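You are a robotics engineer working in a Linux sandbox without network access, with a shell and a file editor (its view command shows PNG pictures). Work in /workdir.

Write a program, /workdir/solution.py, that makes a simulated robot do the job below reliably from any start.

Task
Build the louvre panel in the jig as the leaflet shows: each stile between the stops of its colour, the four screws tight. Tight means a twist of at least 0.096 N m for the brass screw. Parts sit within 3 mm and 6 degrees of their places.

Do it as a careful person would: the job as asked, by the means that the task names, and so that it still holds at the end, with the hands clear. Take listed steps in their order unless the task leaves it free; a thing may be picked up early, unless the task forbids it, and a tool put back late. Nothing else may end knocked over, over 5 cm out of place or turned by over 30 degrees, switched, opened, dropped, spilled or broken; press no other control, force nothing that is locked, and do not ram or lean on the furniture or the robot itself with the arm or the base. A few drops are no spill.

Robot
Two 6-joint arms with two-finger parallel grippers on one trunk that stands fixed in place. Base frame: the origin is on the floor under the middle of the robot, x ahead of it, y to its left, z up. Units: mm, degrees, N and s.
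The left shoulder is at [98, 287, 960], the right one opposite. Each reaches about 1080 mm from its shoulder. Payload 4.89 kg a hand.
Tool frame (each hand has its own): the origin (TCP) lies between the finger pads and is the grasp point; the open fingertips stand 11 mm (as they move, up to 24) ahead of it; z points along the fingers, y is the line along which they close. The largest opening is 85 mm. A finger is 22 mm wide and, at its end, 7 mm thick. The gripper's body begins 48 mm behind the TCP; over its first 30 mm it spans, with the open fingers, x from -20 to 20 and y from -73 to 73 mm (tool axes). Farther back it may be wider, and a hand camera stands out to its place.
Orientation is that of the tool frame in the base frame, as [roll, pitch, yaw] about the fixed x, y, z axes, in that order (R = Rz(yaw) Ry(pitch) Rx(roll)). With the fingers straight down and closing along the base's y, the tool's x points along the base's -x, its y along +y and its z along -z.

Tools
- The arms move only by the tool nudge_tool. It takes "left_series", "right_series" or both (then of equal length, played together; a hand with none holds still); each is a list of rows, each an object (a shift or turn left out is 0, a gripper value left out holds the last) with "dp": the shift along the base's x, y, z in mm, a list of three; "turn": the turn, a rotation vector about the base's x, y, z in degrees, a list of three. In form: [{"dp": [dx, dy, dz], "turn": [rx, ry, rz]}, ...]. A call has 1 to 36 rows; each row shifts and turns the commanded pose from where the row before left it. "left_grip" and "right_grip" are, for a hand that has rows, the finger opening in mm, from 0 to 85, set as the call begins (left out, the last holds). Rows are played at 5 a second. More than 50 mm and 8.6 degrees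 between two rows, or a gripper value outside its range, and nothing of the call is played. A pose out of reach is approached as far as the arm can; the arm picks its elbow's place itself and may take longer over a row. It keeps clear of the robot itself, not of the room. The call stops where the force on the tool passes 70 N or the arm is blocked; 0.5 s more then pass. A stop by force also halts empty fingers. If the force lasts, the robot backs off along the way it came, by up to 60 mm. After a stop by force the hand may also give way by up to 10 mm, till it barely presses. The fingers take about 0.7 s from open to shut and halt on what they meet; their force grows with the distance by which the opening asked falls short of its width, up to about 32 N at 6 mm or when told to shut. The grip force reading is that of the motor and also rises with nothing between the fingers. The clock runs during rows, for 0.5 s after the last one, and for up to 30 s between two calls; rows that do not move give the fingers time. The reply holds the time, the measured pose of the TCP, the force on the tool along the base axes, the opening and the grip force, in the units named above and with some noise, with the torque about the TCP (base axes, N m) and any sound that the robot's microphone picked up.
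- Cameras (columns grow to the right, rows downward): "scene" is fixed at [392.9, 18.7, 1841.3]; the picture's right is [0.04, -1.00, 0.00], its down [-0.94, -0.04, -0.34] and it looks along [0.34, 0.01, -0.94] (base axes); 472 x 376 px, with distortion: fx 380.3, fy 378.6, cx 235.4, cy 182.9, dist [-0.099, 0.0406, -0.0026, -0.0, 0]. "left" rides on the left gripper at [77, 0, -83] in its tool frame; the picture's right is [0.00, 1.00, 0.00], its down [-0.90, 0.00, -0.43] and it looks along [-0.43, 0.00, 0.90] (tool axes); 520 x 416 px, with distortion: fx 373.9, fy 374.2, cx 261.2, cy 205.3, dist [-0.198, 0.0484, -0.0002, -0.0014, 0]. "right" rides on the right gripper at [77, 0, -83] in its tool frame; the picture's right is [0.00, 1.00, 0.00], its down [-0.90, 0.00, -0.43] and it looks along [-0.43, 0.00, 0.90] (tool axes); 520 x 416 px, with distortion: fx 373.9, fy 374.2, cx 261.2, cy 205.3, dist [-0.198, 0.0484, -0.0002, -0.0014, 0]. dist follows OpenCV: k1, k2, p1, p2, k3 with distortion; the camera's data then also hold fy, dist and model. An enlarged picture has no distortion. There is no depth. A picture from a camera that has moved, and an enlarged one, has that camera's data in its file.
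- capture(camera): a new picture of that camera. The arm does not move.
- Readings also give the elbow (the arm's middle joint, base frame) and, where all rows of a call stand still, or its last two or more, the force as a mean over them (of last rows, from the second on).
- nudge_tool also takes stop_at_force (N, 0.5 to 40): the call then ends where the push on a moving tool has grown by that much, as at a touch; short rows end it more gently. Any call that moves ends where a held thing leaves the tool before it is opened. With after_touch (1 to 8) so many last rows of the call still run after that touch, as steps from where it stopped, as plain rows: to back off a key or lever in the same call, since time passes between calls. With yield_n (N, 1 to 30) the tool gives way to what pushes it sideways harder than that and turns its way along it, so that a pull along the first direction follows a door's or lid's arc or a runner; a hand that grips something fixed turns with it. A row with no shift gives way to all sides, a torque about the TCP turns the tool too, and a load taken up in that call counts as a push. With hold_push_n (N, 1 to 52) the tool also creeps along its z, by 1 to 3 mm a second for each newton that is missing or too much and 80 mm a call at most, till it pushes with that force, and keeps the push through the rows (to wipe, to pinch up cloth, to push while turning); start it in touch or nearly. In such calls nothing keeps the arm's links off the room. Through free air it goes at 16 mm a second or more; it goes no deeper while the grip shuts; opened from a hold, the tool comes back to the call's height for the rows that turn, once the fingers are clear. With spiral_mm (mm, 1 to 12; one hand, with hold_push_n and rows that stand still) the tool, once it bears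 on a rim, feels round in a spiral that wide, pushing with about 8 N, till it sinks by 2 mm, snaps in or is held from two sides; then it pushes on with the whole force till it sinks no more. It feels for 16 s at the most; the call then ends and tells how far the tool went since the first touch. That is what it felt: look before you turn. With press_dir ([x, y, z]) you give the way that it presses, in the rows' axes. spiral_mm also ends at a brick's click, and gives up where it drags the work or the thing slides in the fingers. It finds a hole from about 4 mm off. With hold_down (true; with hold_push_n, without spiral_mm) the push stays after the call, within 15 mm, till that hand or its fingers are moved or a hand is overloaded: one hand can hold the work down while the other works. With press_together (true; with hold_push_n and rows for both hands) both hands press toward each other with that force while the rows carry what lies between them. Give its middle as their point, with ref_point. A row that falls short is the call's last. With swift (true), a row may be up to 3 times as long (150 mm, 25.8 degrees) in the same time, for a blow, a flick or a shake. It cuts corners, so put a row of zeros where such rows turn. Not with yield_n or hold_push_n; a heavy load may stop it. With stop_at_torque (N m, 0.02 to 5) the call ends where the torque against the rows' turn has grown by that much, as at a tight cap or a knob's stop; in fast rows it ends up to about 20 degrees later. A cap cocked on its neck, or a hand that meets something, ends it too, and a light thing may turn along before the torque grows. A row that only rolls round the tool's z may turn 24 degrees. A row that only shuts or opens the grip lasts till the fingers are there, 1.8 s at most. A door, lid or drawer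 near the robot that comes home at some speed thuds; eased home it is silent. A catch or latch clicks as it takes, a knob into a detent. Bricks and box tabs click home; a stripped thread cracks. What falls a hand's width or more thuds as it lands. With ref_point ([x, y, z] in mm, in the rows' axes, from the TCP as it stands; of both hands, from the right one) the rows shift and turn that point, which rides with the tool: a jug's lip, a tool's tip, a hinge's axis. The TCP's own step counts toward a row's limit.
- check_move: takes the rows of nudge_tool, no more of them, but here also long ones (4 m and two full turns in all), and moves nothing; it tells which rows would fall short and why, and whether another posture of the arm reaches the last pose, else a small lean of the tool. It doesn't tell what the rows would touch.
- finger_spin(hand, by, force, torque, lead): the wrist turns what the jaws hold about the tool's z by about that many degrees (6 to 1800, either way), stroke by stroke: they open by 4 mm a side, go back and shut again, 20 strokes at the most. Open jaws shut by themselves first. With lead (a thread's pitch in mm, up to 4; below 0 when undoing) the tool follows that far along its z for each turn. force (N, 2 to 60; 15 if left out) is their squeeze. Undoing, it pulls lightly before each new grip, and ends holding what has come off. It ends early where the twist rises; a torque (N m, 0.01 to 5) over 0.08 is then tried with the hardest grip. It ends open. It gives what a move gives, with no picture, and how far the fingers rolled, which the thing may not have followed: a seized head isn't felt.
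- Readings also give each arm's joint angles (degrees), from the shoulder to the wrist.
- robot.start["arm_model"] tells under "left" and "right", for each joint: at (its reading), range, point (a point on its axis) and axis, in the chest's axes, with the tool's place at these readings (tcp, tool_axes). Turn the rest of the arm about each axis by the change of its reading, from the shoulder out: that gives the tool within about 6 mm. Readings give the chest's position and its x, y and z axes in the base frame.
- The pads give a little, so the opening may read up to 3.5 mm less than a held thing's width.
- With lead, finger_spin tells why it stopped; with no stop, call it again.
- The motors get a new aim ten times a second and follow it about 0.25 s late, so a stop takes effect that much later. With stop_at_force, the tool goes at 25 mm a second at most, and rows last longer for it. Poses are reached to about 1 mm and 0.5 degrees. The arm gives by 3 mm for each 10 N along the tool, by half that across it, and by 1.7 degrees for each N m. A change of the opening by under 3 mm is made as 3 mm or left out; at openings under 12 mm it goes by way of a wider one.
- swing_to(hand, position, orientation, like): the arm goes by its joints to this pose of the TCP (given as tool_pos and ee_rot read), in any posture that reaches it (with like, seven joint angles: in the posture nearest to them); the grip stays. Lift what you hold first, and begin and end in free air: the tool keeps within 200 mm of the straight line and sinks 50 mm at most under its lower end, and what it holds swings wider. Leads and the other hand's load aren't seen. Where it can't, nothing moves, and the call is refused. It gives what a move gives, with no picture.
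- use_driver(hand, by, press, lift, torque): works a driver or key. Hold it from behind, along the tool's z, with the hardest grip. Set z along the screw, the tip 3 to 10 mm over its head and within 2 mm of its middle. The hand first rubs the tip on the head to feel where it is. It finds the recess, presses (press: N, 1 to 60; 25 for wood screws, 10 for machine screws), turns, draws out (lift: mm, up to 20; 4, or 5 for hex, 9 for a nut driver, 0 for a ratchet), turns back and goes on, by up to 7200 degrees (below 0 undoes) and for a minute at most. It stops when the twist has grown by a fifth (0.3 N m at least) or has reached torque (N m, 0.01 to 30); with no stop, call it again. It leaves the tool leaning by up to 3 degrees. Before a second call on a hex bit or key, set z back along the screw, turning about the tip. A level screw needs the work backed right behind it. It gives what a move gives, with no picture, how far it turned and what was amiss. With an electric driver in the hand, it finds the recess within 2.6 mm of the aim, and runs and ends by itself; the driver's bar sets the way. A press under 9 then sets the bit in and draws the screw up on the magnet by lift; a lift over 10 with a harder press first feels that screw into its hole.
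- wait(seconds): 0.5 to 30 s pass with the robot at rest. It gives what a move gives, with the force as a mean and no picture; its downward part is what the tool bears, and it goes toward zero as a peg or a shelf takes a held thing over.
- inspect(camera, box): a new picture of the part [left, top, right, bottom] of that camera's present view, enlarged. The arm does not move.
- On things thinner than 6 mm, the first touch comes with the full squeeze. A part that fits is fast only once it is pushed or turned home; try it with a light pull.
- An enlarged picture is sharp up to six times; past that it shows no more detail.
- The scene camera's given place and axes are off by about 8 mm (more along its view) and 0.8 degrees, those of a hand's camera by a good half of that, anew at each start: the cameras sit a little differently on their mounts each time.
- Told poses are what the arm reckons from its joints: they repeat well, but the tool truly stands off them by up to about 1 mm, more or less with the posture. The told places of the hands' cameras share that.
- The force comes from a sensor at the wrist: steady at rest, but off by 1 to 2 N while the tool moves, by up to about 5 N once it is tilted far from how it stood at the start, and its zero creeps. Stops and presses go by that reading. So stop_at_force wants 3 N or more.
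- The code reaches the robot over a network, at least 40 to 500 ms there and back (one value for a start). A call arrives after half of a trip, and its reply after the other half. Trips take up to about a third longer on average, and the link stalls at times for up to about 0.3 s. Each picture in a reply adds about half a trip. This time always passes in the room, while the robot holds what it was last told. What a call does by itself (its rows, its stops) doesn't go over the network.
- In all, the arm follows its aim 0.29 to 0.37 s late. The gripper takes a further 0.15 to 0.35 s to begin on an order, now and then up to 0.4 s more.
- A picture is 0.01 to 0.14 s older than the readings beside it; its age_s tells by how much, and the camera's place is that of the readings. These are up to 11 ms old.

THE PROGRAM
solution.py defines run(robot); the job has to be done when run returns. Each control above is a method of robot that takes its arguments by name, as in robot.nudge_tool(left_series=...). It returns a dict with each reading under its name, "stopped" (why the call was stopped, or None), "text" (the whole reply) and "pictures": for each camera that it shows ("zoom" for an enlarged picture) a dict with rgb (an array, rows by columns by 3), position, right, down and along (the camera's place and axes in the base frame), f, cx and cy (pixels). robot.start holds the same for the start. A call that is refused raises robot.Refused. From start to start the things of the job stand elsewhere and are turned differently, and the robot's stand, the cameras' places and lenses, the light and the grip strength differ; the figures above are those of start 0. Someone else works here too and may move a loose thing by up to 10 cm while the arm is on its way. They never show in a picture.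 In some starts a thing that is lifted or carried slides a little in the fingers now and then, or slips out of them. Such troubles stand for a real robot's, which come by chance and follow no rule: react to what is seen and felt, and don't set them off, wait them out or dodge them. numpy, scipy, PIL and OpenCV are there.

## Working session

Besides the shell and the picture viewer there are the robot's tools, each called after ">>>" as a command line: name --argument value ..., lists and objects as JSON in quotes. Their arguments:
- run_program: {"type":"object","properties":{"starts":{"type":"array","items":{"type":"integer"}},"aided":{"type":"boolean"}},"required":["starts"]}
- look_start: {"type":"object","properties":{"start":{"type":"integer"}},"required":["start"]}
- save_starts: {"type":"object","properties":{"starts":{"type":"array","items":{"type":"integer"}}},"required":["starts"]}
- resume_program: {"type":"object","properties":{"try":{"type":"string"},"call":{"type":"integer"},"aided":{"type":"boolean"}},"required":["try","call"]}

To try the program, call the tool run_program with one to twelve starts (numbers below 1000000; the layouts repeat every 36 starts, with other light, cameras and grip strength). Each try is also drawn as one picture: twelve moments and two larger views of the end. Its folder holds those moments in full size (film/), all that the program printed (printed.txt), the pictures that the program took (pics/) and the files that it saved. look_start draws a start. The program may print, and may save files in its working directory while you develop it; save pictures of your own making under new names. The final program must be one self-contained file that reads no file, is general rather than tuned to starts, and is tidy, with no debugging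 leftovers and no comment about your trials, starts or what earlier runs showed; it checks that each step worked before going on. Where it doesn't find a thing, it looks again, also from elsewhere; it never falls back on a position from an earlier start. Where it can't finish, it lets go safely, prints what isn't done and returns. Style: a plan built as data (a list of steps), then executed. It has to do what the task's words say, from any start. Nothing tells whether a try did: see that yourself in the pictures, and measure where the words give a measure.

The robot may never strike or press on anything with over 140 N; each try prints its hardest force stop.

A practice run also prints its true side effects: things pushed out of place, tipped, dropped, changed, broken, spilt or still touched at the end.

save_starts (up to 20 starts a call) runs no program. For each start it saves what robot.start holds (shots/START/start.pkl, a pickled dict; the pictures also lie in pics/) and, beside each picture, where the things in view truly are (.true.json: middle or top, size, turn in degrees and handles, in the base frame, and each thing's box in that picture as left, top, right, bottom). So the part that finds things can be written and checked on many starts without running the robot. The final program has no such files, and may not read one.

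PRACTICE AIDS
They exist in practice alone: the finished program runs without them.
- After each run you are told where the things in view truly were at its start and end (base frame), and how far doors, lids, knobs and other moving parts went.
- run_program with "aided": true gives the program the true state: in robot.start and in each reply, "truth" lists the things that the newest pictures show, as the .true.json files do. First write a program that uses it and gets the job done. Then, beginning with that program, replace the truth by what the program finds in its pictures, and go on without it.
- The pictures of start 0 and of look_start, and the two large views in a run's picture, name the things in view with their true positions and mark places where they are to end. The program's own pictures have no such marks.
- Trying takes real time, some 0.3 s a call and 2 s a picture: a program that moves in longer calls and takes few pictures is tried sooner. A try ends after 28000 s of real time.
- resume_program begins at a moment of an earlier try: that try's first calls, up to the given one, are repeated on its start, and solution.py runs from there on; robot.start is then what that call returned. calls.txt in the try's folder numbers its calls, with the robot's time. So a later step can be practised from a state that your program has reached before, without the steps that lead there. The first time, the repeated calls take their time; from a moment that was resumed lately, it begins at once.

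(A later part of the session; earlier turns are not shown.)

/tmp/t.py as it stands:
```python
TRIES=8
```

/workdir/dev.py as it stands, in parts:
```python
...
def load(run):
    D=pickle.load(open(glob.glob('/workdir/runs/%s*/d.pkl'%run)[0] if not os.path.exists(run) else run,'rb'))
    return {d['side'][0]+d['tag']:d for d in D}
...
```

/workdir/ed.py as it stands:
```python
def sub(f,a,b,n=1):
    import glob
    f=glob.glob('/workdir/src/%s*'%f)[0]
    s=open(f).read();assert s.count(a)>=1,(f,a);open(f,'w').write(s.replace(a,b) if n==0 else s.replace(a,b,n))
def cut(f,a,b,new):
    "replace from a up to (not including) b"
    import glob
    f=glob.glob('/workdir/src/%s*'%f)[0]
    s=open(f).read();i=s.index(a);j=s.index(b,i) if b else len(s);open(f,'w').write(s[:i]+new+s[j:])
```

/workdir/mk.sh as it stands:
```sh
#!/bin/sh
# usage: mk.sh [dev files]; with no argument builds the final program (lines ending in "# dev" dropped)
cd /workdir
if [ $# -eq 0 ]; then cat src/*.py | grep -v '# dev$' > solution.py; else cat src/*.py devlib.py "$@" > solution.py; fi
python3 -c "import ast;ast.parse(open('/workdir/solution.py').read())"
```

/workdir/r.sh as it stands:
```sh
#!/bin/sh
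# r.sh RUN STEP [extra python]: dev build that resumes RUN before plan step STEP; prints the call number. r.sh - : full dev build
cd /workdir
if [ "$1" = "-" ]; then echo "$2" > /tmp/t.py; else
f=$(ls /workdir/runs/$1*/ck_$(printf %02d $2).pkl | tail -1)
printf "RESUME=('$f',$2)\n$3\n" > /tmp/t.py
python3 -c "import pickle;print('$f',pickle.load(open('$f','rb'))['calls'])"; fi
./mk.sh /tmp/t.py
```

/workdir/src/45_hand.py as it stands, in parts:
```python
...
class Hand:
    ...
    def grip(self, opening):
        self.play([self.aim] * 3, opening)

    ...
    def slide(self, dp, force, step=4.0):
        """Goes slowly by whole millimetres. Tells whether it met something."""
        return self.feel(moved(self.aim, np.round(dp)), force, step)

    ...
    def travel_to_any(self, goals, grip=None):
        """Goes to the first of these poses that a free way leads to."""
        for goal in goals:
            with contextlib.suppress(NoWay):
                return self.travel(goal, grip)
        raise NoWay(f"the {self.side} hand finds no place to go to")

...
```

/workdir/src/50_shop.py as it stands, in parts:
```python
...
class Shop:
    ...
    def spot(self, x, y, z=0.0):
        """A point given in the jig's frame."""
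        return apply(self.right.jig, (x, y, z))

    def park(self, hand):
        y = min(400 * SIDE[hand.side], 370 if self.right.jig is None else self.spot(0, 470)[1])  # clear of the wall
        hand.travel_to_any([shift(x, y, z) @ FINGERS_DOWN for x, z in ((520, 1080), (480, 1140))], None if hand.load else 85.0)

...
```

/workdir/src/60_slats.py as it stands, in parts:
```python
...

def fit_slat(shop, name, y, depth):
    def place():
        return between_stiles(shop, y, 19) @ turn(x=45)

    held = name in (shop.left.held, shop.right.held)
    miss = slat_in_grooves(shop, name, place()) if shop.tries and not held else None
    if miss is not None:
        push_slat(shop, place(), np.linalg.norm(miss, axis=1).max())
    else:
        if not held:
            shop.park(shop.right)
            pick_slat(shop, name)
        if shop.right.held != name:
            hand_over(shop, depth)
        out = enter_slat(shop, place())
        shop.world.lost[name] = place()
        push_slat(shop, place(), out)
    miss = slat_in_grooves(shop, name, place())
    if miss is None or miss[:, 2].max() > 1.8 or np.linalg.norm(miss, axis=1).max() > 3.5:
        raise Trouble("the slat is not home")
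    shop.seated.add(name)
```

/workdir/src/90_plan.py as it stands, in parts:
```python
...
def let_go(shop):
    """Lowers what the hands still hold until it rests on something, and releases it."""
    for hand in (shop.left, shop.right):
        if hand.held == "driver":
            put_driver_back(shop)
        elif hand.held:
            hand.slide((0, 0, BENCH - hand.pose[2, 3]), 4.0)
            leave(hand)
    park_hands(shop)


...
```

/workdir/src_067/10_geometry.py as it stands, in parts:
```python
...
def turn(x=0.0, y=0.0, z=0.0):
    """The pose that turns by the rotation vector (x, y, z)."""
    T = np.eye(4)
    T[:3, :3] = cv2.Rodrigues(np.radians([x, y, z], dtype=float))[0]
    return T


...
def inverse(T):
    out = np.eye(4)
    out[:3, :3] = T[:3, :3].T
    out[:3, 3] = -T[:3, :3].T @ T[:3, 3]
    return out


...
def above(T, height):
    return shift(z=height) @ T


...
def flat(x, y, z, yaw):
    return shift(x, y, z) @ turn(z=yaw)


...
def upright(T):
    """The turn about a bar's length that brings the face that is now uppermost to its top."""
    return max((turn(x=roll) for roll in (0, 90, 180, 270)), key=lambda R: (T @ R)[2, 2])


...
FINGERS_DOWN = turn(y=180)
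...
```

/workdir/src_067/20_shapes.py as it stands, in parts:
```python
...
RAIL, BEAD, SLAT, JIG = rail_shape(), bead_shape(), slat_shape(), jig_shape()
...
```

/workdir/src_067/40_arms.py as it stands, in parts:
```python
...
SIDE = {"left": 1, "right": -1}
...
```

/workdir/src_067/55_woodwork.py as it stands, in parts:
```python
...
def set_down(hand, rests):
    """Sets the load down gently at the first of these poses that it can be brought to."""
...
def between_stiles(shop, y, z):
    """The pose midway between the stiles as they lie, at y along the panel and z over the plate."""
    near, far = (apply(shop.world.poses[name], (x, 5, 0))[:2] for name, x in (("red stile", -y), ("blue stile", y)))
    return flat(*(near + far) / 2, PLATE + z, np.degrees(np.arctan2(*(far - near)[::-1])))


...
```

```bash
cd /workdir && python3 - <<'E'
from ed import *
sub('60','''def fit_slat(shop, name, y, depth):
    def place():
        return between_stiles(shop, y, 19) @ turn(x=45)

    held = name in (shop.left.held, shop.right.held)
''','''def lay_on_rail(shop, name):
    """Sets a slat down on the left rail, from where it can be taken with a new grip."""
    world, hand = shop.world, shop.left if shop.left.held else shop.right
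    R = upright(FINGERS_DOWN @ hand.load[1])
    rest = above(world.poses["rail 1"], 18 + abs(SLAT.size @ R[:3, 2]) / 2)
    shop.park(hand.other)
    set_down(hand, [rest @ turn(z=yaw) @ inverse(R) for yaw in (0, 180)])
    world.lost[name] = world.poses[name]


def fit_slat(shop, name, y, depth):
    def place():
        return between_stiles(shop, y, 19) @ turn(x=45)

    if shop.tries in (4, 8) and name in (shop.left.held, shop.right.held):
        lay_on_rail(shop, name)
    held = name in (shop.left.held, shop.right.held)
''')
sub('90','''    """Lowers what the hands still hold until it rests on something, and releases it."""''','''    """Puts the driver back. Anything else that a hand still holds is lowered onto the jig until it rests, and released."""''')
sub('90','''        elif hand.held:
            hand.slide(''','''        elif hand.held:
            shop.park(hand.other)
            over = shop.spot(-30, 50 * SIDE[hand.side], 170)
            hand.travel_to_any([flat(*over, yaw) @ FINGERS_DOWN for yaw in (0, 90, -90)])
            hand.slide(''')
E
cat src/70* src/80*
```

```text
# ---------------------------------------------------------------- screws
# The left hand stands each screw in its hole, holding it by the head.

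SCREWS = [f"screw {k}" for k in range(1, 5)]
BEAD_TOP = PLATE + 44
STARTED, DRIVEN = BEAD_TOP + 3, BEAD_TOP - 8  # the height of a screw's middle, stood in its hole and tight
LYING_SLACK = (0, 1.5, 1.5, 5, 0, 0)
SCREW_SPOTS = [(120, 230), (150, 420), (-40, 260), (-40, 450), (220, 120), (0, 0), (-60, -200)]  # where to look for loose ones


def head_grasp(lean):
    """The tool's pose in a standing screw's frame, with the head just inside the pads' ends."""
    return shift(z=10) @ turn(y=-lean) @ FINGERS_DOWN @ shift(-3, 0, 4.5 - fingertip(9))


def lying_grasp(yaw, tilt, aside=0.0):
    """(cost, width, grasp) for a lying screw, with the pads' lowest corner on the bench.

    At yaw 0 or 180 the pads meet the sides of the head, at 90 or 270 the screw's two ends; else they turn it as they close.
    aside, from -1 to 1, moves them along their faces, as far as they still catch the screw."""
    askew = abs((yaw + 90) % 180 - 90)
    x, height, width = (9.9, 4.65, 9.0) if askew < 8 else (0.0, 3.4, 18.0 if askew < 28 else 24.0)
    sin, cos, lean = max(abs(np.sin(np.radians(tilt))), 0.01), np.cos(np.radians(tilt)), np.sign(tilt)
    inset = np.clip(0.35 * height / sin, height / (sin + cos), 11)
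    depth = (height - inset * sin) / cos
    on_pad = inset / cos if aside * lean >= 0 else min(depth / sin, (22 - inset) / cos)
    on_screw = max((x - along) * np.cos(np.radians(yaw)) * np.sign(aside) for along in (-6, max(x, 6)))
    aside *= max(on_pad - 2.5, 0) + on_screw
    anchor = turn(y=-83) @ shift(x, 0, height - 3.4) @ turn(z=yaw) @ shift(aside) @ turn(y=-tilt)
    grasp = anchor @ FINGERS_DOWN @ shift(lean * (inset - 11), 0, depth - fingertip(width))
    return abs(tilt) / 10 + abs(aside) / 4 + np.interp(askew, (0, 5, 45, 70, 90), (0, 1, 5, 10, 3)), width, grasp


def on_its_head(T):
    return T[2, 2] < -0.9


def lying_flat(T):
    """The pose of a screw that lies flat under one at this pose."""
    floor = min(apply(T, (0, 0, z))[2] - radius * np.hypot(*T[:2, 2]) for z, radius in ((-11, 2.4), (8, 4.65), (12, 3.7)))
    return T if abs(T[2, 2]) < 0.2 else flat(*T[:2, 3], floor, np.degrees(np.arctan2(T[1, 2], T[0, 2]))) @ KINDS["screw"].rest


def facing(point, z, turns):
    """Upright poses over a point, turned by these angles from the left arm's heading."""
    return [flat(*point[:2], z, heading("left", point) + yaw) for yaw in turns]


def look_down_at(shop, point, far, side=0):
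    """A close view of a point on top of something, from wherever the left hand has a free sight of it; if asked, from a side."""
    turns = (0, -20, 20, -40, 40) if side else (0, -20, 20, -40, 40, -70, 70, -110, 110, -150, 150)
    patch = [edge[0] for edge in circle(0, 0, 3, 7)]
    return shop.left.look_at(point, far, heading("left", point) + 80 * side, 30 if side else 10, turns, patch=patch)


def block_seats(world):
    return [world.poses["screw block"] @ shift(x, 0, 16) for x in (-75, -25, 25, 75) if "screw block" in world.poses]


def mottling(view, T):
    """How uneven the view is where the head of a screw in the block would be, leaving out the hole. Bare wood is even."""
    head, eye = np.array([(x, y, 10) for x in range(-5, 6) for y in range(-5, 6) if np.hypot(x, y) < 5.2]), inverse(T) @ view.pose
    behind = head + (head - eye[:3, 3]) * 11 / (eye[2, 3] - 10)
    head = head[np.hypot(behind[:, 0], behind[:, 1]) > 4]
    colours = np.log(view.sample(view.project(apply(T, head))[None])[0] + 8)
    return np.std(colours - head @ np.linalg.lstsq(head, colours, rcond=None)[0], 0).max()


def standing_screws(shop):
    world = shop.world
    if "screw block" not in world.poses:
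        return []
    view = shop.left.look_at(apply(world.poses["screw block"], (0, 0, 15)), 220, tilt=20)
    keep("block", view)  # dev
    if not world.refit("screw block", [view], (4, 4, 0, 0, 0, 2)):
        raise Trouble("the screw block is not where it was")
    seats = [facing(T[:3, 3], BENCH + 16, [0])[0] for T in block_seats(world)]
    merits = np.array([mottling(view, T) for T in seats])
    note("standing", merits)  # dev
    return [seats[k] for k in np.argsort(-np.minimum(merits, 0.25), kind="stable") if merits[k] > 0.11]


def brass_in(colours):
    r, g, b = (colours[..., k] + 8 for k in range(3))
    return ramp(r * b / (g * g), 0.85, 0.55) * (r > 1.02 * g)


def brassiness(view, T, low=-10):
    """How much the view shows the colour of brass where a screw's head, and its shank down to low, would be: from 0 to 1."""
    points = [*itertools.product((-2.5, 0, 2.5), (-2.5, 0, 2.5), [10]), *itertools.product([0], [0], range(low, 8, 2))]
    return np.mean(brass_in(view.sample(view.project(apply(T, points))[None])))


def loose_screws(shop, view, centre, reach, count):
    """(merit, pose) for what looks like a screw round a point, lying or on its head; the best first."""
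    kind, things = KINDS["screw"], shop.world.on_bench()
    known = [(shop.world.shapes[name], T) for name, T in shop.world.poses.items()
             if name in ("leaflet", "driver", *SLATS, *SCREWS)]
    known += [(SCREW, T) for T in block_seats(shop.world) if shop.block_in_use]
    found = []
    for score, T in kind.guesses([view], centre, (reach, reach), count, known, Relief(things, centre, reach)):
        way = view.pose[:3, 3] - T[:3, 3]
        on_head = shift(*T[:3, 3] + 8.6 * way / way[2]) @ turn(x=180)
        fits = [kind.fit(T, [view], things), Fit(SCREW, on_head, [view], (8, 8, 0, 0, 0, 0), things)] if score > 0.2 else []
        found += [(fit.share + fit.support + brassiness(view, fit.pose), fit.pose) for fit in fits]
    return sorted(found, key=lambda pair: -pair[0])


def agreement(T, views, things):
    """How many edges a screw at about this pose explains in these views, and how much it looks like one, from 0 to 3."""
    fits = [Fit(SCREW, T, [view], (0.8, 0.8, 0.8, 2, 2, 0), things) for view in views]
    return np.mean([(fit.score, fit.share + fit.support + brassiness(view, fit.pose)) for fit, view in zip(fits, views)], 0)


def propped_poses(views, point, things):
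    """Likely poses for a screw close to a point that has one end on the ground and leans on something."""
    turns = np.array([turn(z=yaw) @ turn(y=dip) for dip in (24, 36, 48, 60, 72) for yaw in range(0, 360, 12)])
    feet = point + np.array([*itertools.product(np.arange(-21, 22, 1.5), np.arange(-21, 22, 1.5), [0])])
    feet[:, 2] = Relief(things, point, 24)(feet) + 3.5
    lines, scores = feet[:, None, None] + turns[:, None, :3, 2] * np.arange(0, 21, 5)[:, None], 0.0
    for view in views:
        pixels = view.project(lines)
        brass = view.sample(pixels.reshape(len(feet), -1, 2), cv2.GaussianBlur(brass_in(view.smooth), (0, 0), 3))
        lengths = np.linalg.norm(pixels[:, :, 0] - pixels[:, :, -1], axis=2)
        scores += (brass.reshape(pixels.shape[:3]).mean(2) - 0.3) * (10 + lengths)
    guesses = [shift(*lines[scores[:, k].argmax(), k, 2]) @ turns[k] for k in np.argsort(-scores.max(0))[:8]]
    return [Fit(SCREW, T @ turn(x=flip), views, (1.5, 2, 2, 8, 8, 0), things).pose for T in guesses for flip in (0, 180)]


def screw_near(shop, point):
    """The pose of the loose screw within a few cm of a point, from close by; None if there is none."""
    views = [look_down_at(shop, point, 170)]
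    keep("lying", views[0])  # dev
    found = loose_screws(shop, views[0], point, 44, 5)
    note("lying", *[np.r_[merit, brassiness(views[0], T), T[:3, 3].round()] for merit, T in found[:3]])  # dev
    merit, T = found[0] if found else (0.0, None)
    if found and brassiness(views[0], T) > 0.4 and (merit < 2.6 or on_its_head(T)):
        for side in (-1, 1):
            with contextlib.suppress(NoWay):
                views.append(look_down_at(shop, T[:3, 3], 170, side))
                keep("propped", views[-1], T=T)  # dev
        poses = [T, *propped_poses(views, T[:3, 3], shop.world.on_bench())]
        edges, merits = np.transpose([agreement(pose, views, shop.world.on_bench()) for pose in poses])
        best = edges.argmax() if edges.max() > edges[0] + 2 else 0
        note("PROPPED", len(views), edges[0], merits[0], edges.max(), merits[edges.argmax()], poses[best])  # dev
        merit, T = merits[best] if best else merit, poses[best]
    return T if merit > 1.9 else None


def likely_places(shop, name):
    """Yields points where a loose screw may lie: where it was last, then what overviews of the bench show."""
    last, checked = [np.r_[T[:2, 3], BENCH] for T in [shop.world.lost.get(name)] if T is not None], []
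    yield from (point + (0, 0, Relief(shop.world.on_bench(), point, 10, 10)(point) - BENCH + 3) for point in last)
    for x, y in [*(apply(inverse(shop.right.jig), point)[:2] for point in last), *SCREW_SPOTS]:
        with contextlib.suppress(NoWay):
            view, = shop.overview(shop.left, [(x, y)], 300)
            found = loose_screws(shop, view, shop.spot(x, y), 220, 16)
            note("loose", *[np.r_[merit, T[:3, 3].round()] for merit, T in found[:4]])  # dev
            for merit, T in found[:6]:
                fresh = all(np.linalg.norm(T[:3, 3] - point) > 15 for point in checked)
                if fresh and (merit > 1.6 or brassiness(view, T) > 0.55):
                    checked.append(T[:3, 3])
                    yield T[:3, 3]


def find_screw(shop, name):
    for point in likely_places(shop, name):
        with contextlib.suppress(NoWay):
            T = screw_near(shop, point)
            if T is not None:
                return T
    raise Trouble("no screw is to be seen")


def screw_rests(shop):
    """Poses for a screw on the free bench and what speaks against each, the best first: they let it be taken by its head."""
    spots = np.array([shop.spot(x, y, BENCH - PLATE) for x in range(-120, 181, 20) for y in range(190, 581, 30)])
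    room = gaps_to(spots[:, None], np.zeros(1), shop.world.things(), BENCH + 1)
    spots, room = spots[room > 20], room[room > 20]
    rests = np.array([flat(*spot, yaw) @ KINDS["screw"].rest for spot in spots for yaw in range(0, 360, 15)])
    prices = [shop.left.price(rests @ lying_grasp(0, tilt)[2], 19.0, (), 30.0, BENCH + 1) for tilt in (-60, 0)]
    slanting, steep = np.minimum(prices, 20).reshape(2, len(spots), -1)
    costs = slanting + (np.roll(slanting, 1, 1) + np.roll(slanting, -1, 1)) / 4
    costs = (costs + 0.3 * steep.mean(1)[:, None] + 0.1 * np.maximum(50 - room, 0)[:, None]).ravel()
    return rests[np.argsort(costs)], np.sort(costs)


def sweep_screw(shop, name):
    """With the shut fingertips, tips a screw off its head, or sweeps one that allows no grip into the open. Tells where to."""
    hand, world, T = shop.left, shop.world, shop.world.poses[name]
    tall = on_its_head(T)
    spot, tip = lying_flat(T)[:3, 3] - (0, 0, 3.4), np.array([*itertools.product((-11, 11), (-7, 7), [fingertip(0)])])
    tools = np.array([turn(z=heading("left", spot) + yaw) @ turn(y=-lean) @ turn(z=spin) @ FINGERS_DOWN @ shift(z=-fingertip(0))
                      for yaw in (-90, -45, 0, 45, 90) for lean in (8, 20, 32, 44) for spin in range(0, 360, 30)])
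    tools[:, 2, 3] -= spread_out(tools, tip)[:, :, 2].min(1)
    tools = tools[hand.room(shift(*spot + (0, 0, 35)) @ tools, 0.0, skip=(name, "other hand")) > -12]
    options = []
    for yaw, aside in itertools.product(range(0, 360, 15), (0, -5, 5, -9, 9)):
        way, middle = turn(z=yaw)[:3, 0], spot + aside * turn(z=yaw)[:3, 1]
        room = gaps_to((spot + 35 * way)[None, None], np.zeros(1), world.things(skip=(name,)), spot[2] + 1)[0]
        x, y, _ = apply(inverse(hand.jig), spot + 35 * way)
        if room > 2 and x > -150 and (abs(x) > 90 or abs(y) > 120):  # neither off the bench nor in among the slats
            back = 18 + 8 * abs(T[:3, 2] @ way)
            costs = np.max([hand.price(shift(*middle + far * way) @ tools, 0.0, (name,), 25.0, spot[2] + 1)
                            for far in np.linspace(-back, 20, 4)], 0)
            costs += way @ unit(spot - shoulder("left")) * 4 + max(30 - room, 0) / 3
            costs += abs(aside) * (0.2 + np.abs(tools[:, :3, 0] @ way))
            starts = shift(*middle - back * way) @ tools
            costs += world.qualms(starts) + spread_out(tools, tip)[:, :, 2].mean(1) / 2
            options.append((costs.min(), starts[costs.argmin()], way, back))
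    cost, start, way, back = min(options, key=lambda option: option[0], default=[NO_WAY] * 4)
    note("SWEEP", cost, start, way)  # dev
    if cost > 0.9 * NO_WAY:
        raise Trouble("the screw lies where the fingers cannot get at it")
    hand.travel(above(start, 25), 0.0)
    hand.settle(above(start, 25))
    if not hand.slide((0, 0, -21), 5.0):
        hand.slide((0, 0, -7), 3.0, 1.0)
    if tall:
        hand.line(above(hand.aim, 13), 7)
    if hand.slide((back + (10 if tall else 22)) * way + (0, 0, 1), 8.0, 2.0) or hand.pose[2, 3] > start[2, 3] + 3:
        world.snags.append(start)
    hand.line(above(hand.aim, 25), 8)
    world.lost[name] = shift(*(15 if tall else 30) * way) @ world.poses.pop(name)
    return world.lost[name][:3, 3]


def lay_handy(shop, name):
    """Lays a screw that cannot be taken by its head where it can, or at least nearer to that. Tells where it lies."""
    hand, (rests, costs) = shop.left, screw_rests(shop)
    if hand.held != name:
        T = lying_flat(shop.world.poses[name])
        square = [lying_grasp(yaw, tilt) for yaw in range(0, 360, 90) for tilt in range(-60, 45, 4)]
        anyhow = [lying_grasp(*way) for way in itertools.product(range(0, 360, 5), range(-60, 45, 6), (0, -0.6, 0.6, -1, 1))]
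        choice = (choose_grasp(hand, name, square, rests[costs < costs[0] + 8][:12], 30.0, T, 11)
                  or choose_grasp(hand, name, anyhow, (), 30.0, T, 20))
        if choice is None:
            return sweep_screw(shop, name)
        level = inverse(shop.world.poses[name]) @ T
        take(hand, name, (*choice[:2], level @ choice[2]), LYING_SLACK, 30.0, touch=True)
        hand.load = SCREW, hand.load[1] @ level
    set_down(hand, rests[np.argsort(costs + hand.price(rests @ inverse(hand.load[1]), hand.gap + 6, floor=BENCH + 1))])
    shop.world.lost[name] = shop.world.poses.pop(name)
    return shop.world.lost[name][:3, 3]


def held_by_head(hand):
    return hand.load[1][2, 2] < -0.75 and 7 < hand.gap < 11


def pick_screw(shop, name, seats):
    hand, world = shop.left, shop.world
    for other in set(SCREWS) - shop.seated:
        world.drop(other)
    if shop.tries or not {"comb", "screw block"} <= set(world.poses):
        shop.survey_supplies()
    if (shop.block_in_use and name not in world.lost) != (shop.tries % 3 == 2):  # every third try starts at the less likely place
        standing = standing_screws(shop)
        shop.block_in_use = len(standing) > 0
        options = [(abs(lean - 15) / 8 + abs(yaw) / 30, 9.0, turn(z=yaw) @ head_grasp(lean))
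                   for lean in (0, 10, 16, 22, 28, 33, 37) for yaw in (0, -25, 25, -50, 50, -75, 75)]
< truncated lines 264-288 >
...], (1, 1, 0, 0, 0, 0))
    note("hole", fit.share, light.min() / np.median(light), fit.pose[:3, 3] - place)  # dev
    return fit.pose[:3, 3] if fit.share > 0.6 and light.min() < 0.55 * np.median(light) else None


def stands_in_hole(shop, name, view, hole):
    """Whether a screw shows standing in a hole, by its outline and its colour. If so, it counts as seated."""
    fit = Fit(SCREW, facing(hole, STARTED, [0])[0], [view], (1.5, 1.5, 1, 2, 2, 0), shop.world.things(skip=(name,)))
    brass = brassiness(view, fit.pose, 0)
    note("STANDS", name, fit.share, brass, fit.pose[:3, 3] - (*hole[:2], STARTED), tilt_of(fit.pose))  # dev
    shows = fit.share > 0.2 and brass > 0.15 and fit.share + brass > 0.75
    if not shows or fit.pose[2, 3] > STARTED + 4 or np.linalg.norm(fit.pose[:2, 3] - hole[:2]) > 3.5:
        return False
    shop.world.put(name, SCREW, facing(fit.pose[:3, 3], STARTED, [0])[0])
    shop.seated.add(name)
    return True


def straighten_bead(shop, side, end, force):
    """Pushes an end of a bead back against the jig's outer stops, with the right hand's shut fingertips."""
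    hand = shop.right
    shop.park(shop.left)
    options = [(lean / 3 - y / 10, hand.jig @ shift(48 * side, y * end, 37.5 + 0.2 * lean) @ turn(0.5 * lean, -0.87 * lean))
               for lean in (0, 6, 12, 16) for y in (0, 18, 36)]
    costs, poses = (np.array(part) for part in zip(*options))
    poses = poses @ turn(z=90) @ FINGERS_DOWN @ shift(z=-fingertip(0))
    start = poses[np.argmin(costs + hand.price(shift(21 * side, 0, 12) @ poses, 0.0))]
    hand.travel(above(start, 25), 0.0)
    hand.settle(above(start, 25))
    if not hand.slide((0, 0, -25), 4.0, 2.0):
        hand.slide((24 * side, 0, 0), force, 1.0)
        note("straightened", force, start, hand.force, np.r_[difference(start, hand.pose)])  # dev
        hand.line(moved(hand.aim, (-4 * side, 0, 0)), 4)
    hand.line(above(hand.aim, 25), 12)
    shop.park(hand)


def line_up(shop, name, side, end):
    """The middle of a screw's hole, or None if the screw stands in it.

    A bead that has swung inboard there is pushed back first."""
    hand = shop.left
    place = apply(hand.jig, (95 * side, HOLE_X * end, 44))
    for force, allowed in ((0.0, 2.2), (5.0, 2.2), (9.0, 2.6), (13.0, 3.2)):
        if force:
            straighten_bead(shop, side, end, force)
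        hole = find_hole(look_down_at(shop, place, 160), place)
        if hole is None and stands_in_hole(shop, name, hand.look_at(place, 170, heading("left", place), 50), place):
            return None
        if hole is not None and side * (place[0] - hole[0]) < allowed:
            return hole
    raise Trouble("the screw hole does not show in its place")


def fit_screw(shop, name, side, end):
    hand = shop.left
    shop.park(shop.right)
    if hand.held and (shop.tries % 2 == 0 or not held_by_head(hand)):
        lay_handy(shop, name)
    hole = line_up(shop, name, side, end)
    if hole is None:
        return
    seats = facing(hole, STARTED, range(-45, 46, 15))
    if not hand.held:
        pick_screw(shop, name, seats)
    seat = seats[best_seat(hand, [above(seat, 1) for seat in seats], 30.0)]
    hover = above(seat, 21) @ inverse(hand.load[1])
    beside = moved(hover, shop.spot(104 * side, 150, 52) - hole)  # the way along the bead keeps the screw off the open slats
    if hand.room([beside], load=hand.load)[0] > 14:
        hand.travel(beside)
    hand.travel(hover)
    for dx, dy in WIDE_SEARCH:
        view = hand.look()
        check_load(hand, view, (0.5, 0.4, 0.8, 3, 6, 0))
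        seen = find_hole(view, hole)  # seen in one picture, the hole and the screw share most of the camera's error
        goal = moved(seat @ shift(dx, dy), 0 if seen is None else 0.7 * (seen - hole)) @ inverse(hand.load[1])
        hand.settle(above(goal, 14))
        hand.slide((0, 0, -15), 3.5, 1.0)
        short = hand.pose[2, 3] - goal[2, 3]
        note("screw down", dx, dy, hand.force, np.r_[difference(goal, hand.pose)])  # dev
        if short < 3.5:
            break
        hand.line(above(hand.aim, 21 - short), 6)
    else:
        raise Trouble("the screw does not enter its hole")
    leave(hand, 30.0)
    shop.world.lost[name] = shop.world.poses.pop(name)
    view = hand.look()
    keep("stood", view)  # dev
    if not stands_in_hole(shop, name, view, hole):
        raise Trouble("the screw does not stand in its hole")


# ---------------------------------------------------------------- the electric driver
# It runs while it is pushed onto a screw, until its clutch clicks. The left hand holds it at a slant, to reach the far screws.

AIM_OFFSETS = [(0, 0, 0), (0, 0, 0), (1, 0, 0), (-1, 0, 0), (0, 1, 0), (0, -1, 0)]  # try by try
BLOCK_SLACK = (3, 3, 0, 0, 0, 2)


def driver_seats(shop, name):
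    """The driver's poses with its tip on a screw's head."""
    head = apply(shop.world.poses[name], (0, 0, 12))
    return facing(head, head[2] + BIT, range(0, 360, 15))


def pick_driver(shop):
    hand, world = shop.left, shop.world
    if shop.tries or not {"driver", "tool block"} <= set(world.poses):
        shop.survey_supplies()
    if not {"driver", "tool block"} <= set(world.poses):
        raise Trouble("the electric driver and its block are not to be seen")
    T = world.poses["driver"]
    view = hand.look_at(apply(T, (0, 0, -30)), 200, heading("left", T[:3, 3]), 35)
    keep("pre driver", view, T=T)  # dev
    if not world.refit("driver", [view], (4, 4, 1, 0.5, 0.5, 4)):
        raise Trouble("the electric driver is not where it was")
    world.refit("tool block", [view], BLOCK_SLACK)
    shop.driver_yaw = yaw_of(T) + (yaw_of(world.poses["tool block"]) - yaw_of(T) + 45) % 90 - 45
    options = [(abs(lean - 46) / 4 + flip % 180 / 45, 42.0, turn(z=flip) @ shift(z=-24) @ turn(y=-lean) @ FINGERS_DOWN)
               for flip in range(0, 360, 90) for lean in (42, 46, 50, 54)]
    seats = [above(seat, 2) for seat in driver_seats(shop, SCREWS[0])]
    take(hand, "driver", choose_grasp(hand, "driver", options, seats, 50.0), (2, 2, 1.5, 0.6, 0.6, 2), 50.0)
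    hand.line(above(hand.aim, 36), 12)


def squared(held):
    """The driver's pose in the tool frame, turned so that its sides lie flat on the pads."""
    side = held[:3, :3] @ np.round(held[1, :3])
    return turn(*np.degrees(np.cross(side, (0, 1, 0)))) @ held


def check_driver(shop):
    """The left camera sees the driver's body but not its tip, so as a rule only a large slide is taken from its view."""
    hand = shop.left
    load, across = hand.load, np.abs(hand.load[1][1, :2])  # the driver is held fast along this direction, and swings about it
    hand.load = DRIVER, squared(load[1])
    check_load(hand, hand.look(), (*(4 - 3 * across), 6, *(1 + 7 * across), 1))
    x, y, z = apply(inverse(load[1]) @ hand.load[1], (0, 0, -BIT))
    if np.hypot(x, y) < 12 and abs(z + BIT) < 3.5 and shop.tries % 3 < 2:
        hand.load = load


def standing_out(view, T):
    """How much a bit with its tip at this pose differs from what lies on either side of it."""
    across = unit(np.cross(T[:3, 2], T[:3, 3] - view.pose[:3, 3]))
    spots = apply(T, [(0, 0, z) for z in range(6, 61, 2)])[:, None] + np.outer([-4.6, -1.6, 0, 1.6, 4.6], across)
    colours = view.sample(view.project(spots))
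    return np.sqrt(np.linalg.norm(colours[:, 1:4, None] - colours[:, None, ::4], axis=3).min(2)).mean()


def find_tip(views, tool, held):
    """The fit of the bit's end, sought along the arc on which it can swing.

    The bit mirrors its background, so its edges are faint."""
    def merit(fit):
        x, y, z = apply(inverse(tool), fit.pose[:3, 3]) - tip[:3, 3] * (1, 0, 1)
        return fit.share * np.prod([standing_out(view, fit.pose) for view in views]) / (30 + np.hypot(x, z)) / (20 + y * y)

    tip = squared(held) @ shift(z=-BIT)
    return max((Fit(TIP, tool @ shift(y=aside) @ turn(y=swing) @ tip, views, (2.5, 2.5, 3, 1, 1, 0))
                for swing in np.linspace(-9, 9, 13) for aside in (-1.5, 1.5)), key=merit)


def sight_screw(shop, name):
    """The way from the bit's tip to the screw's head, as the right camera sees the two from three sides.

    This also shows how far the driver has swung in the fingers."""
    left, world = shop.left, shop.world
    screw, guess = world.poses[name], left.pose @ left.load[1] @ shift(z=-BIT)
    views = [shop.right.look_at(apply(screw, (0, 0, 22)), 200, yaw, 50, (0, -15, 15)) for yaw in (25, 60, 95)]
    [keep("sight", view, T=guess @ shift(z=BIT), screw=screw) for view in views]  # dev
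    tip = find_tip(views, left.pose, left.load[1])
    guesses = [screw, *(above(screw, z - screw[2, 3]) for z in np.linspace(DRIVEN, STARTED, 4) if shop.tries)]
    head = max((Fit(SCREW, T, views, (2.5, 2.5, 2.5, 1, 1, 0), world.things(skip=(name,))) for T in guesses),
               key=lambda fit: fit.score)
    note("sight", tip.share, (inverse(guess) @ tip.pose)[:3, 3], tip.spread, head.share, difference(screw, head.pose)[0])  # dev
    if min(tip.share, head.share) < 0.5:
        raise Trouble("the bit and the screw are not to be seen")
    if abs(head.pose[2, 3] - screw[2, 3]) > 2:
        screw[2, 3] = np.clip(head.pose[2, 3], DRIVEN, STARTED)
    thought, seen = apply(inverse(left.pose), [guess[:3, 3], tip.pose[:3, 3] + difference(head.pose, screw)[0]])
    left.load = DRIVER, turn(*np.degrees(np.cross(unit(thought), unit(seen)))) @ left.load[1]
    return apply(head.pose, (0, 0, 12)) - tip.pose[:3, 3]


def aim_driver(shop, name):
    """Brings the bit upright over a screw and sights it. Tells the hand's pose that sets the tip on the screw's head."""
    hand = shop.left
    for again in range(3):
        seats = driver_seats(shop, name)
        seats.sort(key=lambda T: (T @ inverse(hand.load[1]))[:3, 2] @ (shoulder("left") - T[:3, 3]))  # straightest wrist first
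        seat = seats[best_seat(hand, [above(seat, 2) for seat in seats], 20.0)]
        shop.park(shop.right)
        hand.travel(above(seat, 22) @ inverse(hand.load[1]))
        if not again:
            check_driver(shop)
        hand.settle(above(seat, 16) @ inverse(hand.load[1]))
        way = sight_screw(shop, name)
        if np.hypot(*way[:2]) < 10:
            return moved(hand.pose, way)
    raise Trouble("the driver keeps swinging in the fingers")


def hold_bead(shop, name):
    """Sets the right hand's shut fingertips on the bead, beside a screw and the driver."""
    hand = shop.right
    x, y, _ = apply(inverse(hand.jig), shop.world.poses[name][:3, 3])
    options = [(abs(apart - 60) / 10 + abs(lean - 40) / 8 + abs(yaw - 90) / 15,
                hand.jig @ flat(90 * np.sign(x), y - apart, 44, yaw) @ turn(z=flip) @ grasp_pose(0, 0, 0, tilt, 0))
               for apart in (50, 80) if y - apart > -128 for lean in (24, 32, 40, 50, 60) for yaw in range(30, 121, 15)
               for flip, tilt in ((0, lean), (180, -lean))]
    costs, poses = (np.array(part) for part in zip(*options))
    room = hand.room(shift(z=25) @ poses, 0.0)
    costs += hand.price(shift(z=6) @ poses, 0.0, rise=20.0) + np.maximum(22 - room, 0) + NO_WAY * (room < 8)
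    note("hold", costs.min(), room[costs.argmin()], poses[costs.argmin()])  # dev
    if costs.min() < NO_WAY:
        hand.travel(above(poses[costs.argmin()], 20), 0.0)
        if not hand.slide((0, 0, -16), 5.0):
            hand.slide((0, 0, -9), 4.0, 1.0)
        hand.line(above(hand.aim, -1))
        note("holding", hand.force, np.r_[difference(poses[costs.argmin()], hand.pose)])  # dev


def withdraw(shop, name, idle):
    """Draws the bit out. It clings to the screw, so the twist is taken off it and the other hand holds the work down."""
    hand = shop.left
    try:
        hold_bead(shop, name)
    finally:
        hand.rest()
        for _ in range(3):
            twist = hand.torque[2] - idle
            note("twist", twist, hand.force, hand.torque, hand.pose)  # dev
            if abs(twist) < 0.08:
                break
            hand.play([moved(hand.aim, dr=(0, 0, np.round(9 * twist) / 2))] * 2)
        hand.line(above(hand.aim, 14), 2)
        hand.line(above(hand.aim, 18), 9)
        hand.aim = hand.pose
        note("out", hand.force, hand.pose, hand.reply["right_ft_force"])  # dev
    shop.right.line(above(shop.right.aim, 20), 10)
    shop.park(shop.right)


def tighten(shop, name):
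    hand, world = shop.left, shop.world
    shop.park(shop.right)
    if hand.held != "driver":
        pick_driver(shop)
    goal = moved(aim_driver(shop, name), AIM_OFFSETS[shop.tries % len(AIM_OFFSETS)])
    hand.line(above(goal, 6), 6)
    hand.settle(above(goal, 6))
    met = hand.slide((0, 0, -15), 4.0, 1.0)
    idle, clicked = hand.torque[2], False
    for push in (13, 18):
        height = np.inf
        while met and height - hand.pose[2, 3] > 0.5 and not clicked and abs(hand.torque[2] - idle) < 0.3:
            height = hand.pose[2, 3]
            hand.play([hand.aim] * 15, hold_push_n=push, press_dir=[0, 0, -1])
            clicked = "click" in str(hand.reply.get("heard"))
            note("drive", push, hand.force, hand.torque - (0, 0, idle), np.r_[difference(goal, hand.pose)], hand.gap)  # dev
    tight = clicked or abs(hand.torque[2] - idle) > 0.15
    sunk = apply(hand.pose @ hand.load[1], (0, 0, -BIT))[2] - 10
    world.poses[name][2, 3] = np.clip(sunk, DRIVEN, STARTED)
    note("SUNK", name, tight, sunk)  # dev
    if not tight:
        hand.line(above(hand.aim, 4), 2)  # so that the driver stops running
    withdraw(shop, name, idle)
    if not tight or sunk > DRIVEN + 3:
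        raise Trouble("the screw has not been driven home")


def put_driver_back(shop):
    hand, world = shop.left, shop.world
    if hand.held != "driver":
        return
    if shop.tries:
        spot = apply(world.poses["tool block"], (0, 0, 70))
        if not world.refit("tool block", [hand.look_at(spot, 280, heading("left", spot), 45)], BLOCK_SLACK):
            raise Trouble("the tool block is not where it was")
    if shop.tries % 2:
        aim_driver(shop, SCREWS[-1])
    shop.park(shop.right)
    home = flat(*apply(world.poses["tool block"], (HOLDER, 0, 6.5 + BIT)), shop.driver_yaw)
    hand.travel(above(home, 85) @ inverse(hand.load[1]))
    check_driver(shop)
    for dx, dy in WIDE_SEARCH:
        goal = home @ shift(3 * dx, 3 * dy) @ inverse(hand.load[1])
        hand.settle(above(goal, 72))
        hand.slide((0, 0, -18), 5.0, 1.0)
        for _ in range(4):  # once in the socket, the bit may rub
            if 3 < hand.pose[2, 3] - goal[2, 3] < 63.5:
                hand.slide((0, 0, goal[2, 3] + 1 - hand.pose[2, 3]), 10.0, 2.0)
        short = hand.pose[2, 3] - goal[2, 3]
        note("BACK", dx, dy, hand.force, hand.torque, np.r_[difference(goal, hand.pose)])  # dev
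        if short < 6:
            return leave(hand, 70.0)
        hand.line(above(hand.aim, 72 - short), 10)
    raise Trouble("the driver does not go into its place")
```

```bash
cd /workdir && ./r.sh - "
_enter,_over=enter_slat,hand_over
def forced(shop): return int(abs(shop.robot.start['right_tool_pos'][0])*10)%2==0 and shop.tries<4
def enter_slat(shop,place):
    if STEP[0]==8 and forced(shop): raise Trouble('FORCED')
    return _enter(shop,place)
def hand_over(shop,depth):
    if STEP[0]==11 and forced(shop): raise Trouble('FORCED')
    return _over(shop,depth)
" && rm -rf src_068 && cp -r src src_068 && tail -12 solution.py
```

```text
import sys
RESUMES=();RESUME=None;LAST=99;SKIP=();GO_ON=False

_enter,_over=enter_slat,hand_over
def forced(shop): return int(abs(shop.robot.start['right_tool_pos'][0])*10)%2==0 and shop.tries<4
def enter_slat(shop,place):
    if STEP[0]==8 and forced(shop): raise Trouble('FORCED')
    return _enter(shop,place)
def hand_over(shop,depth):
    if STEP[0]==11 and forced(shop): raise Trouble('FORCED')
    return _over(shop,depth)
```

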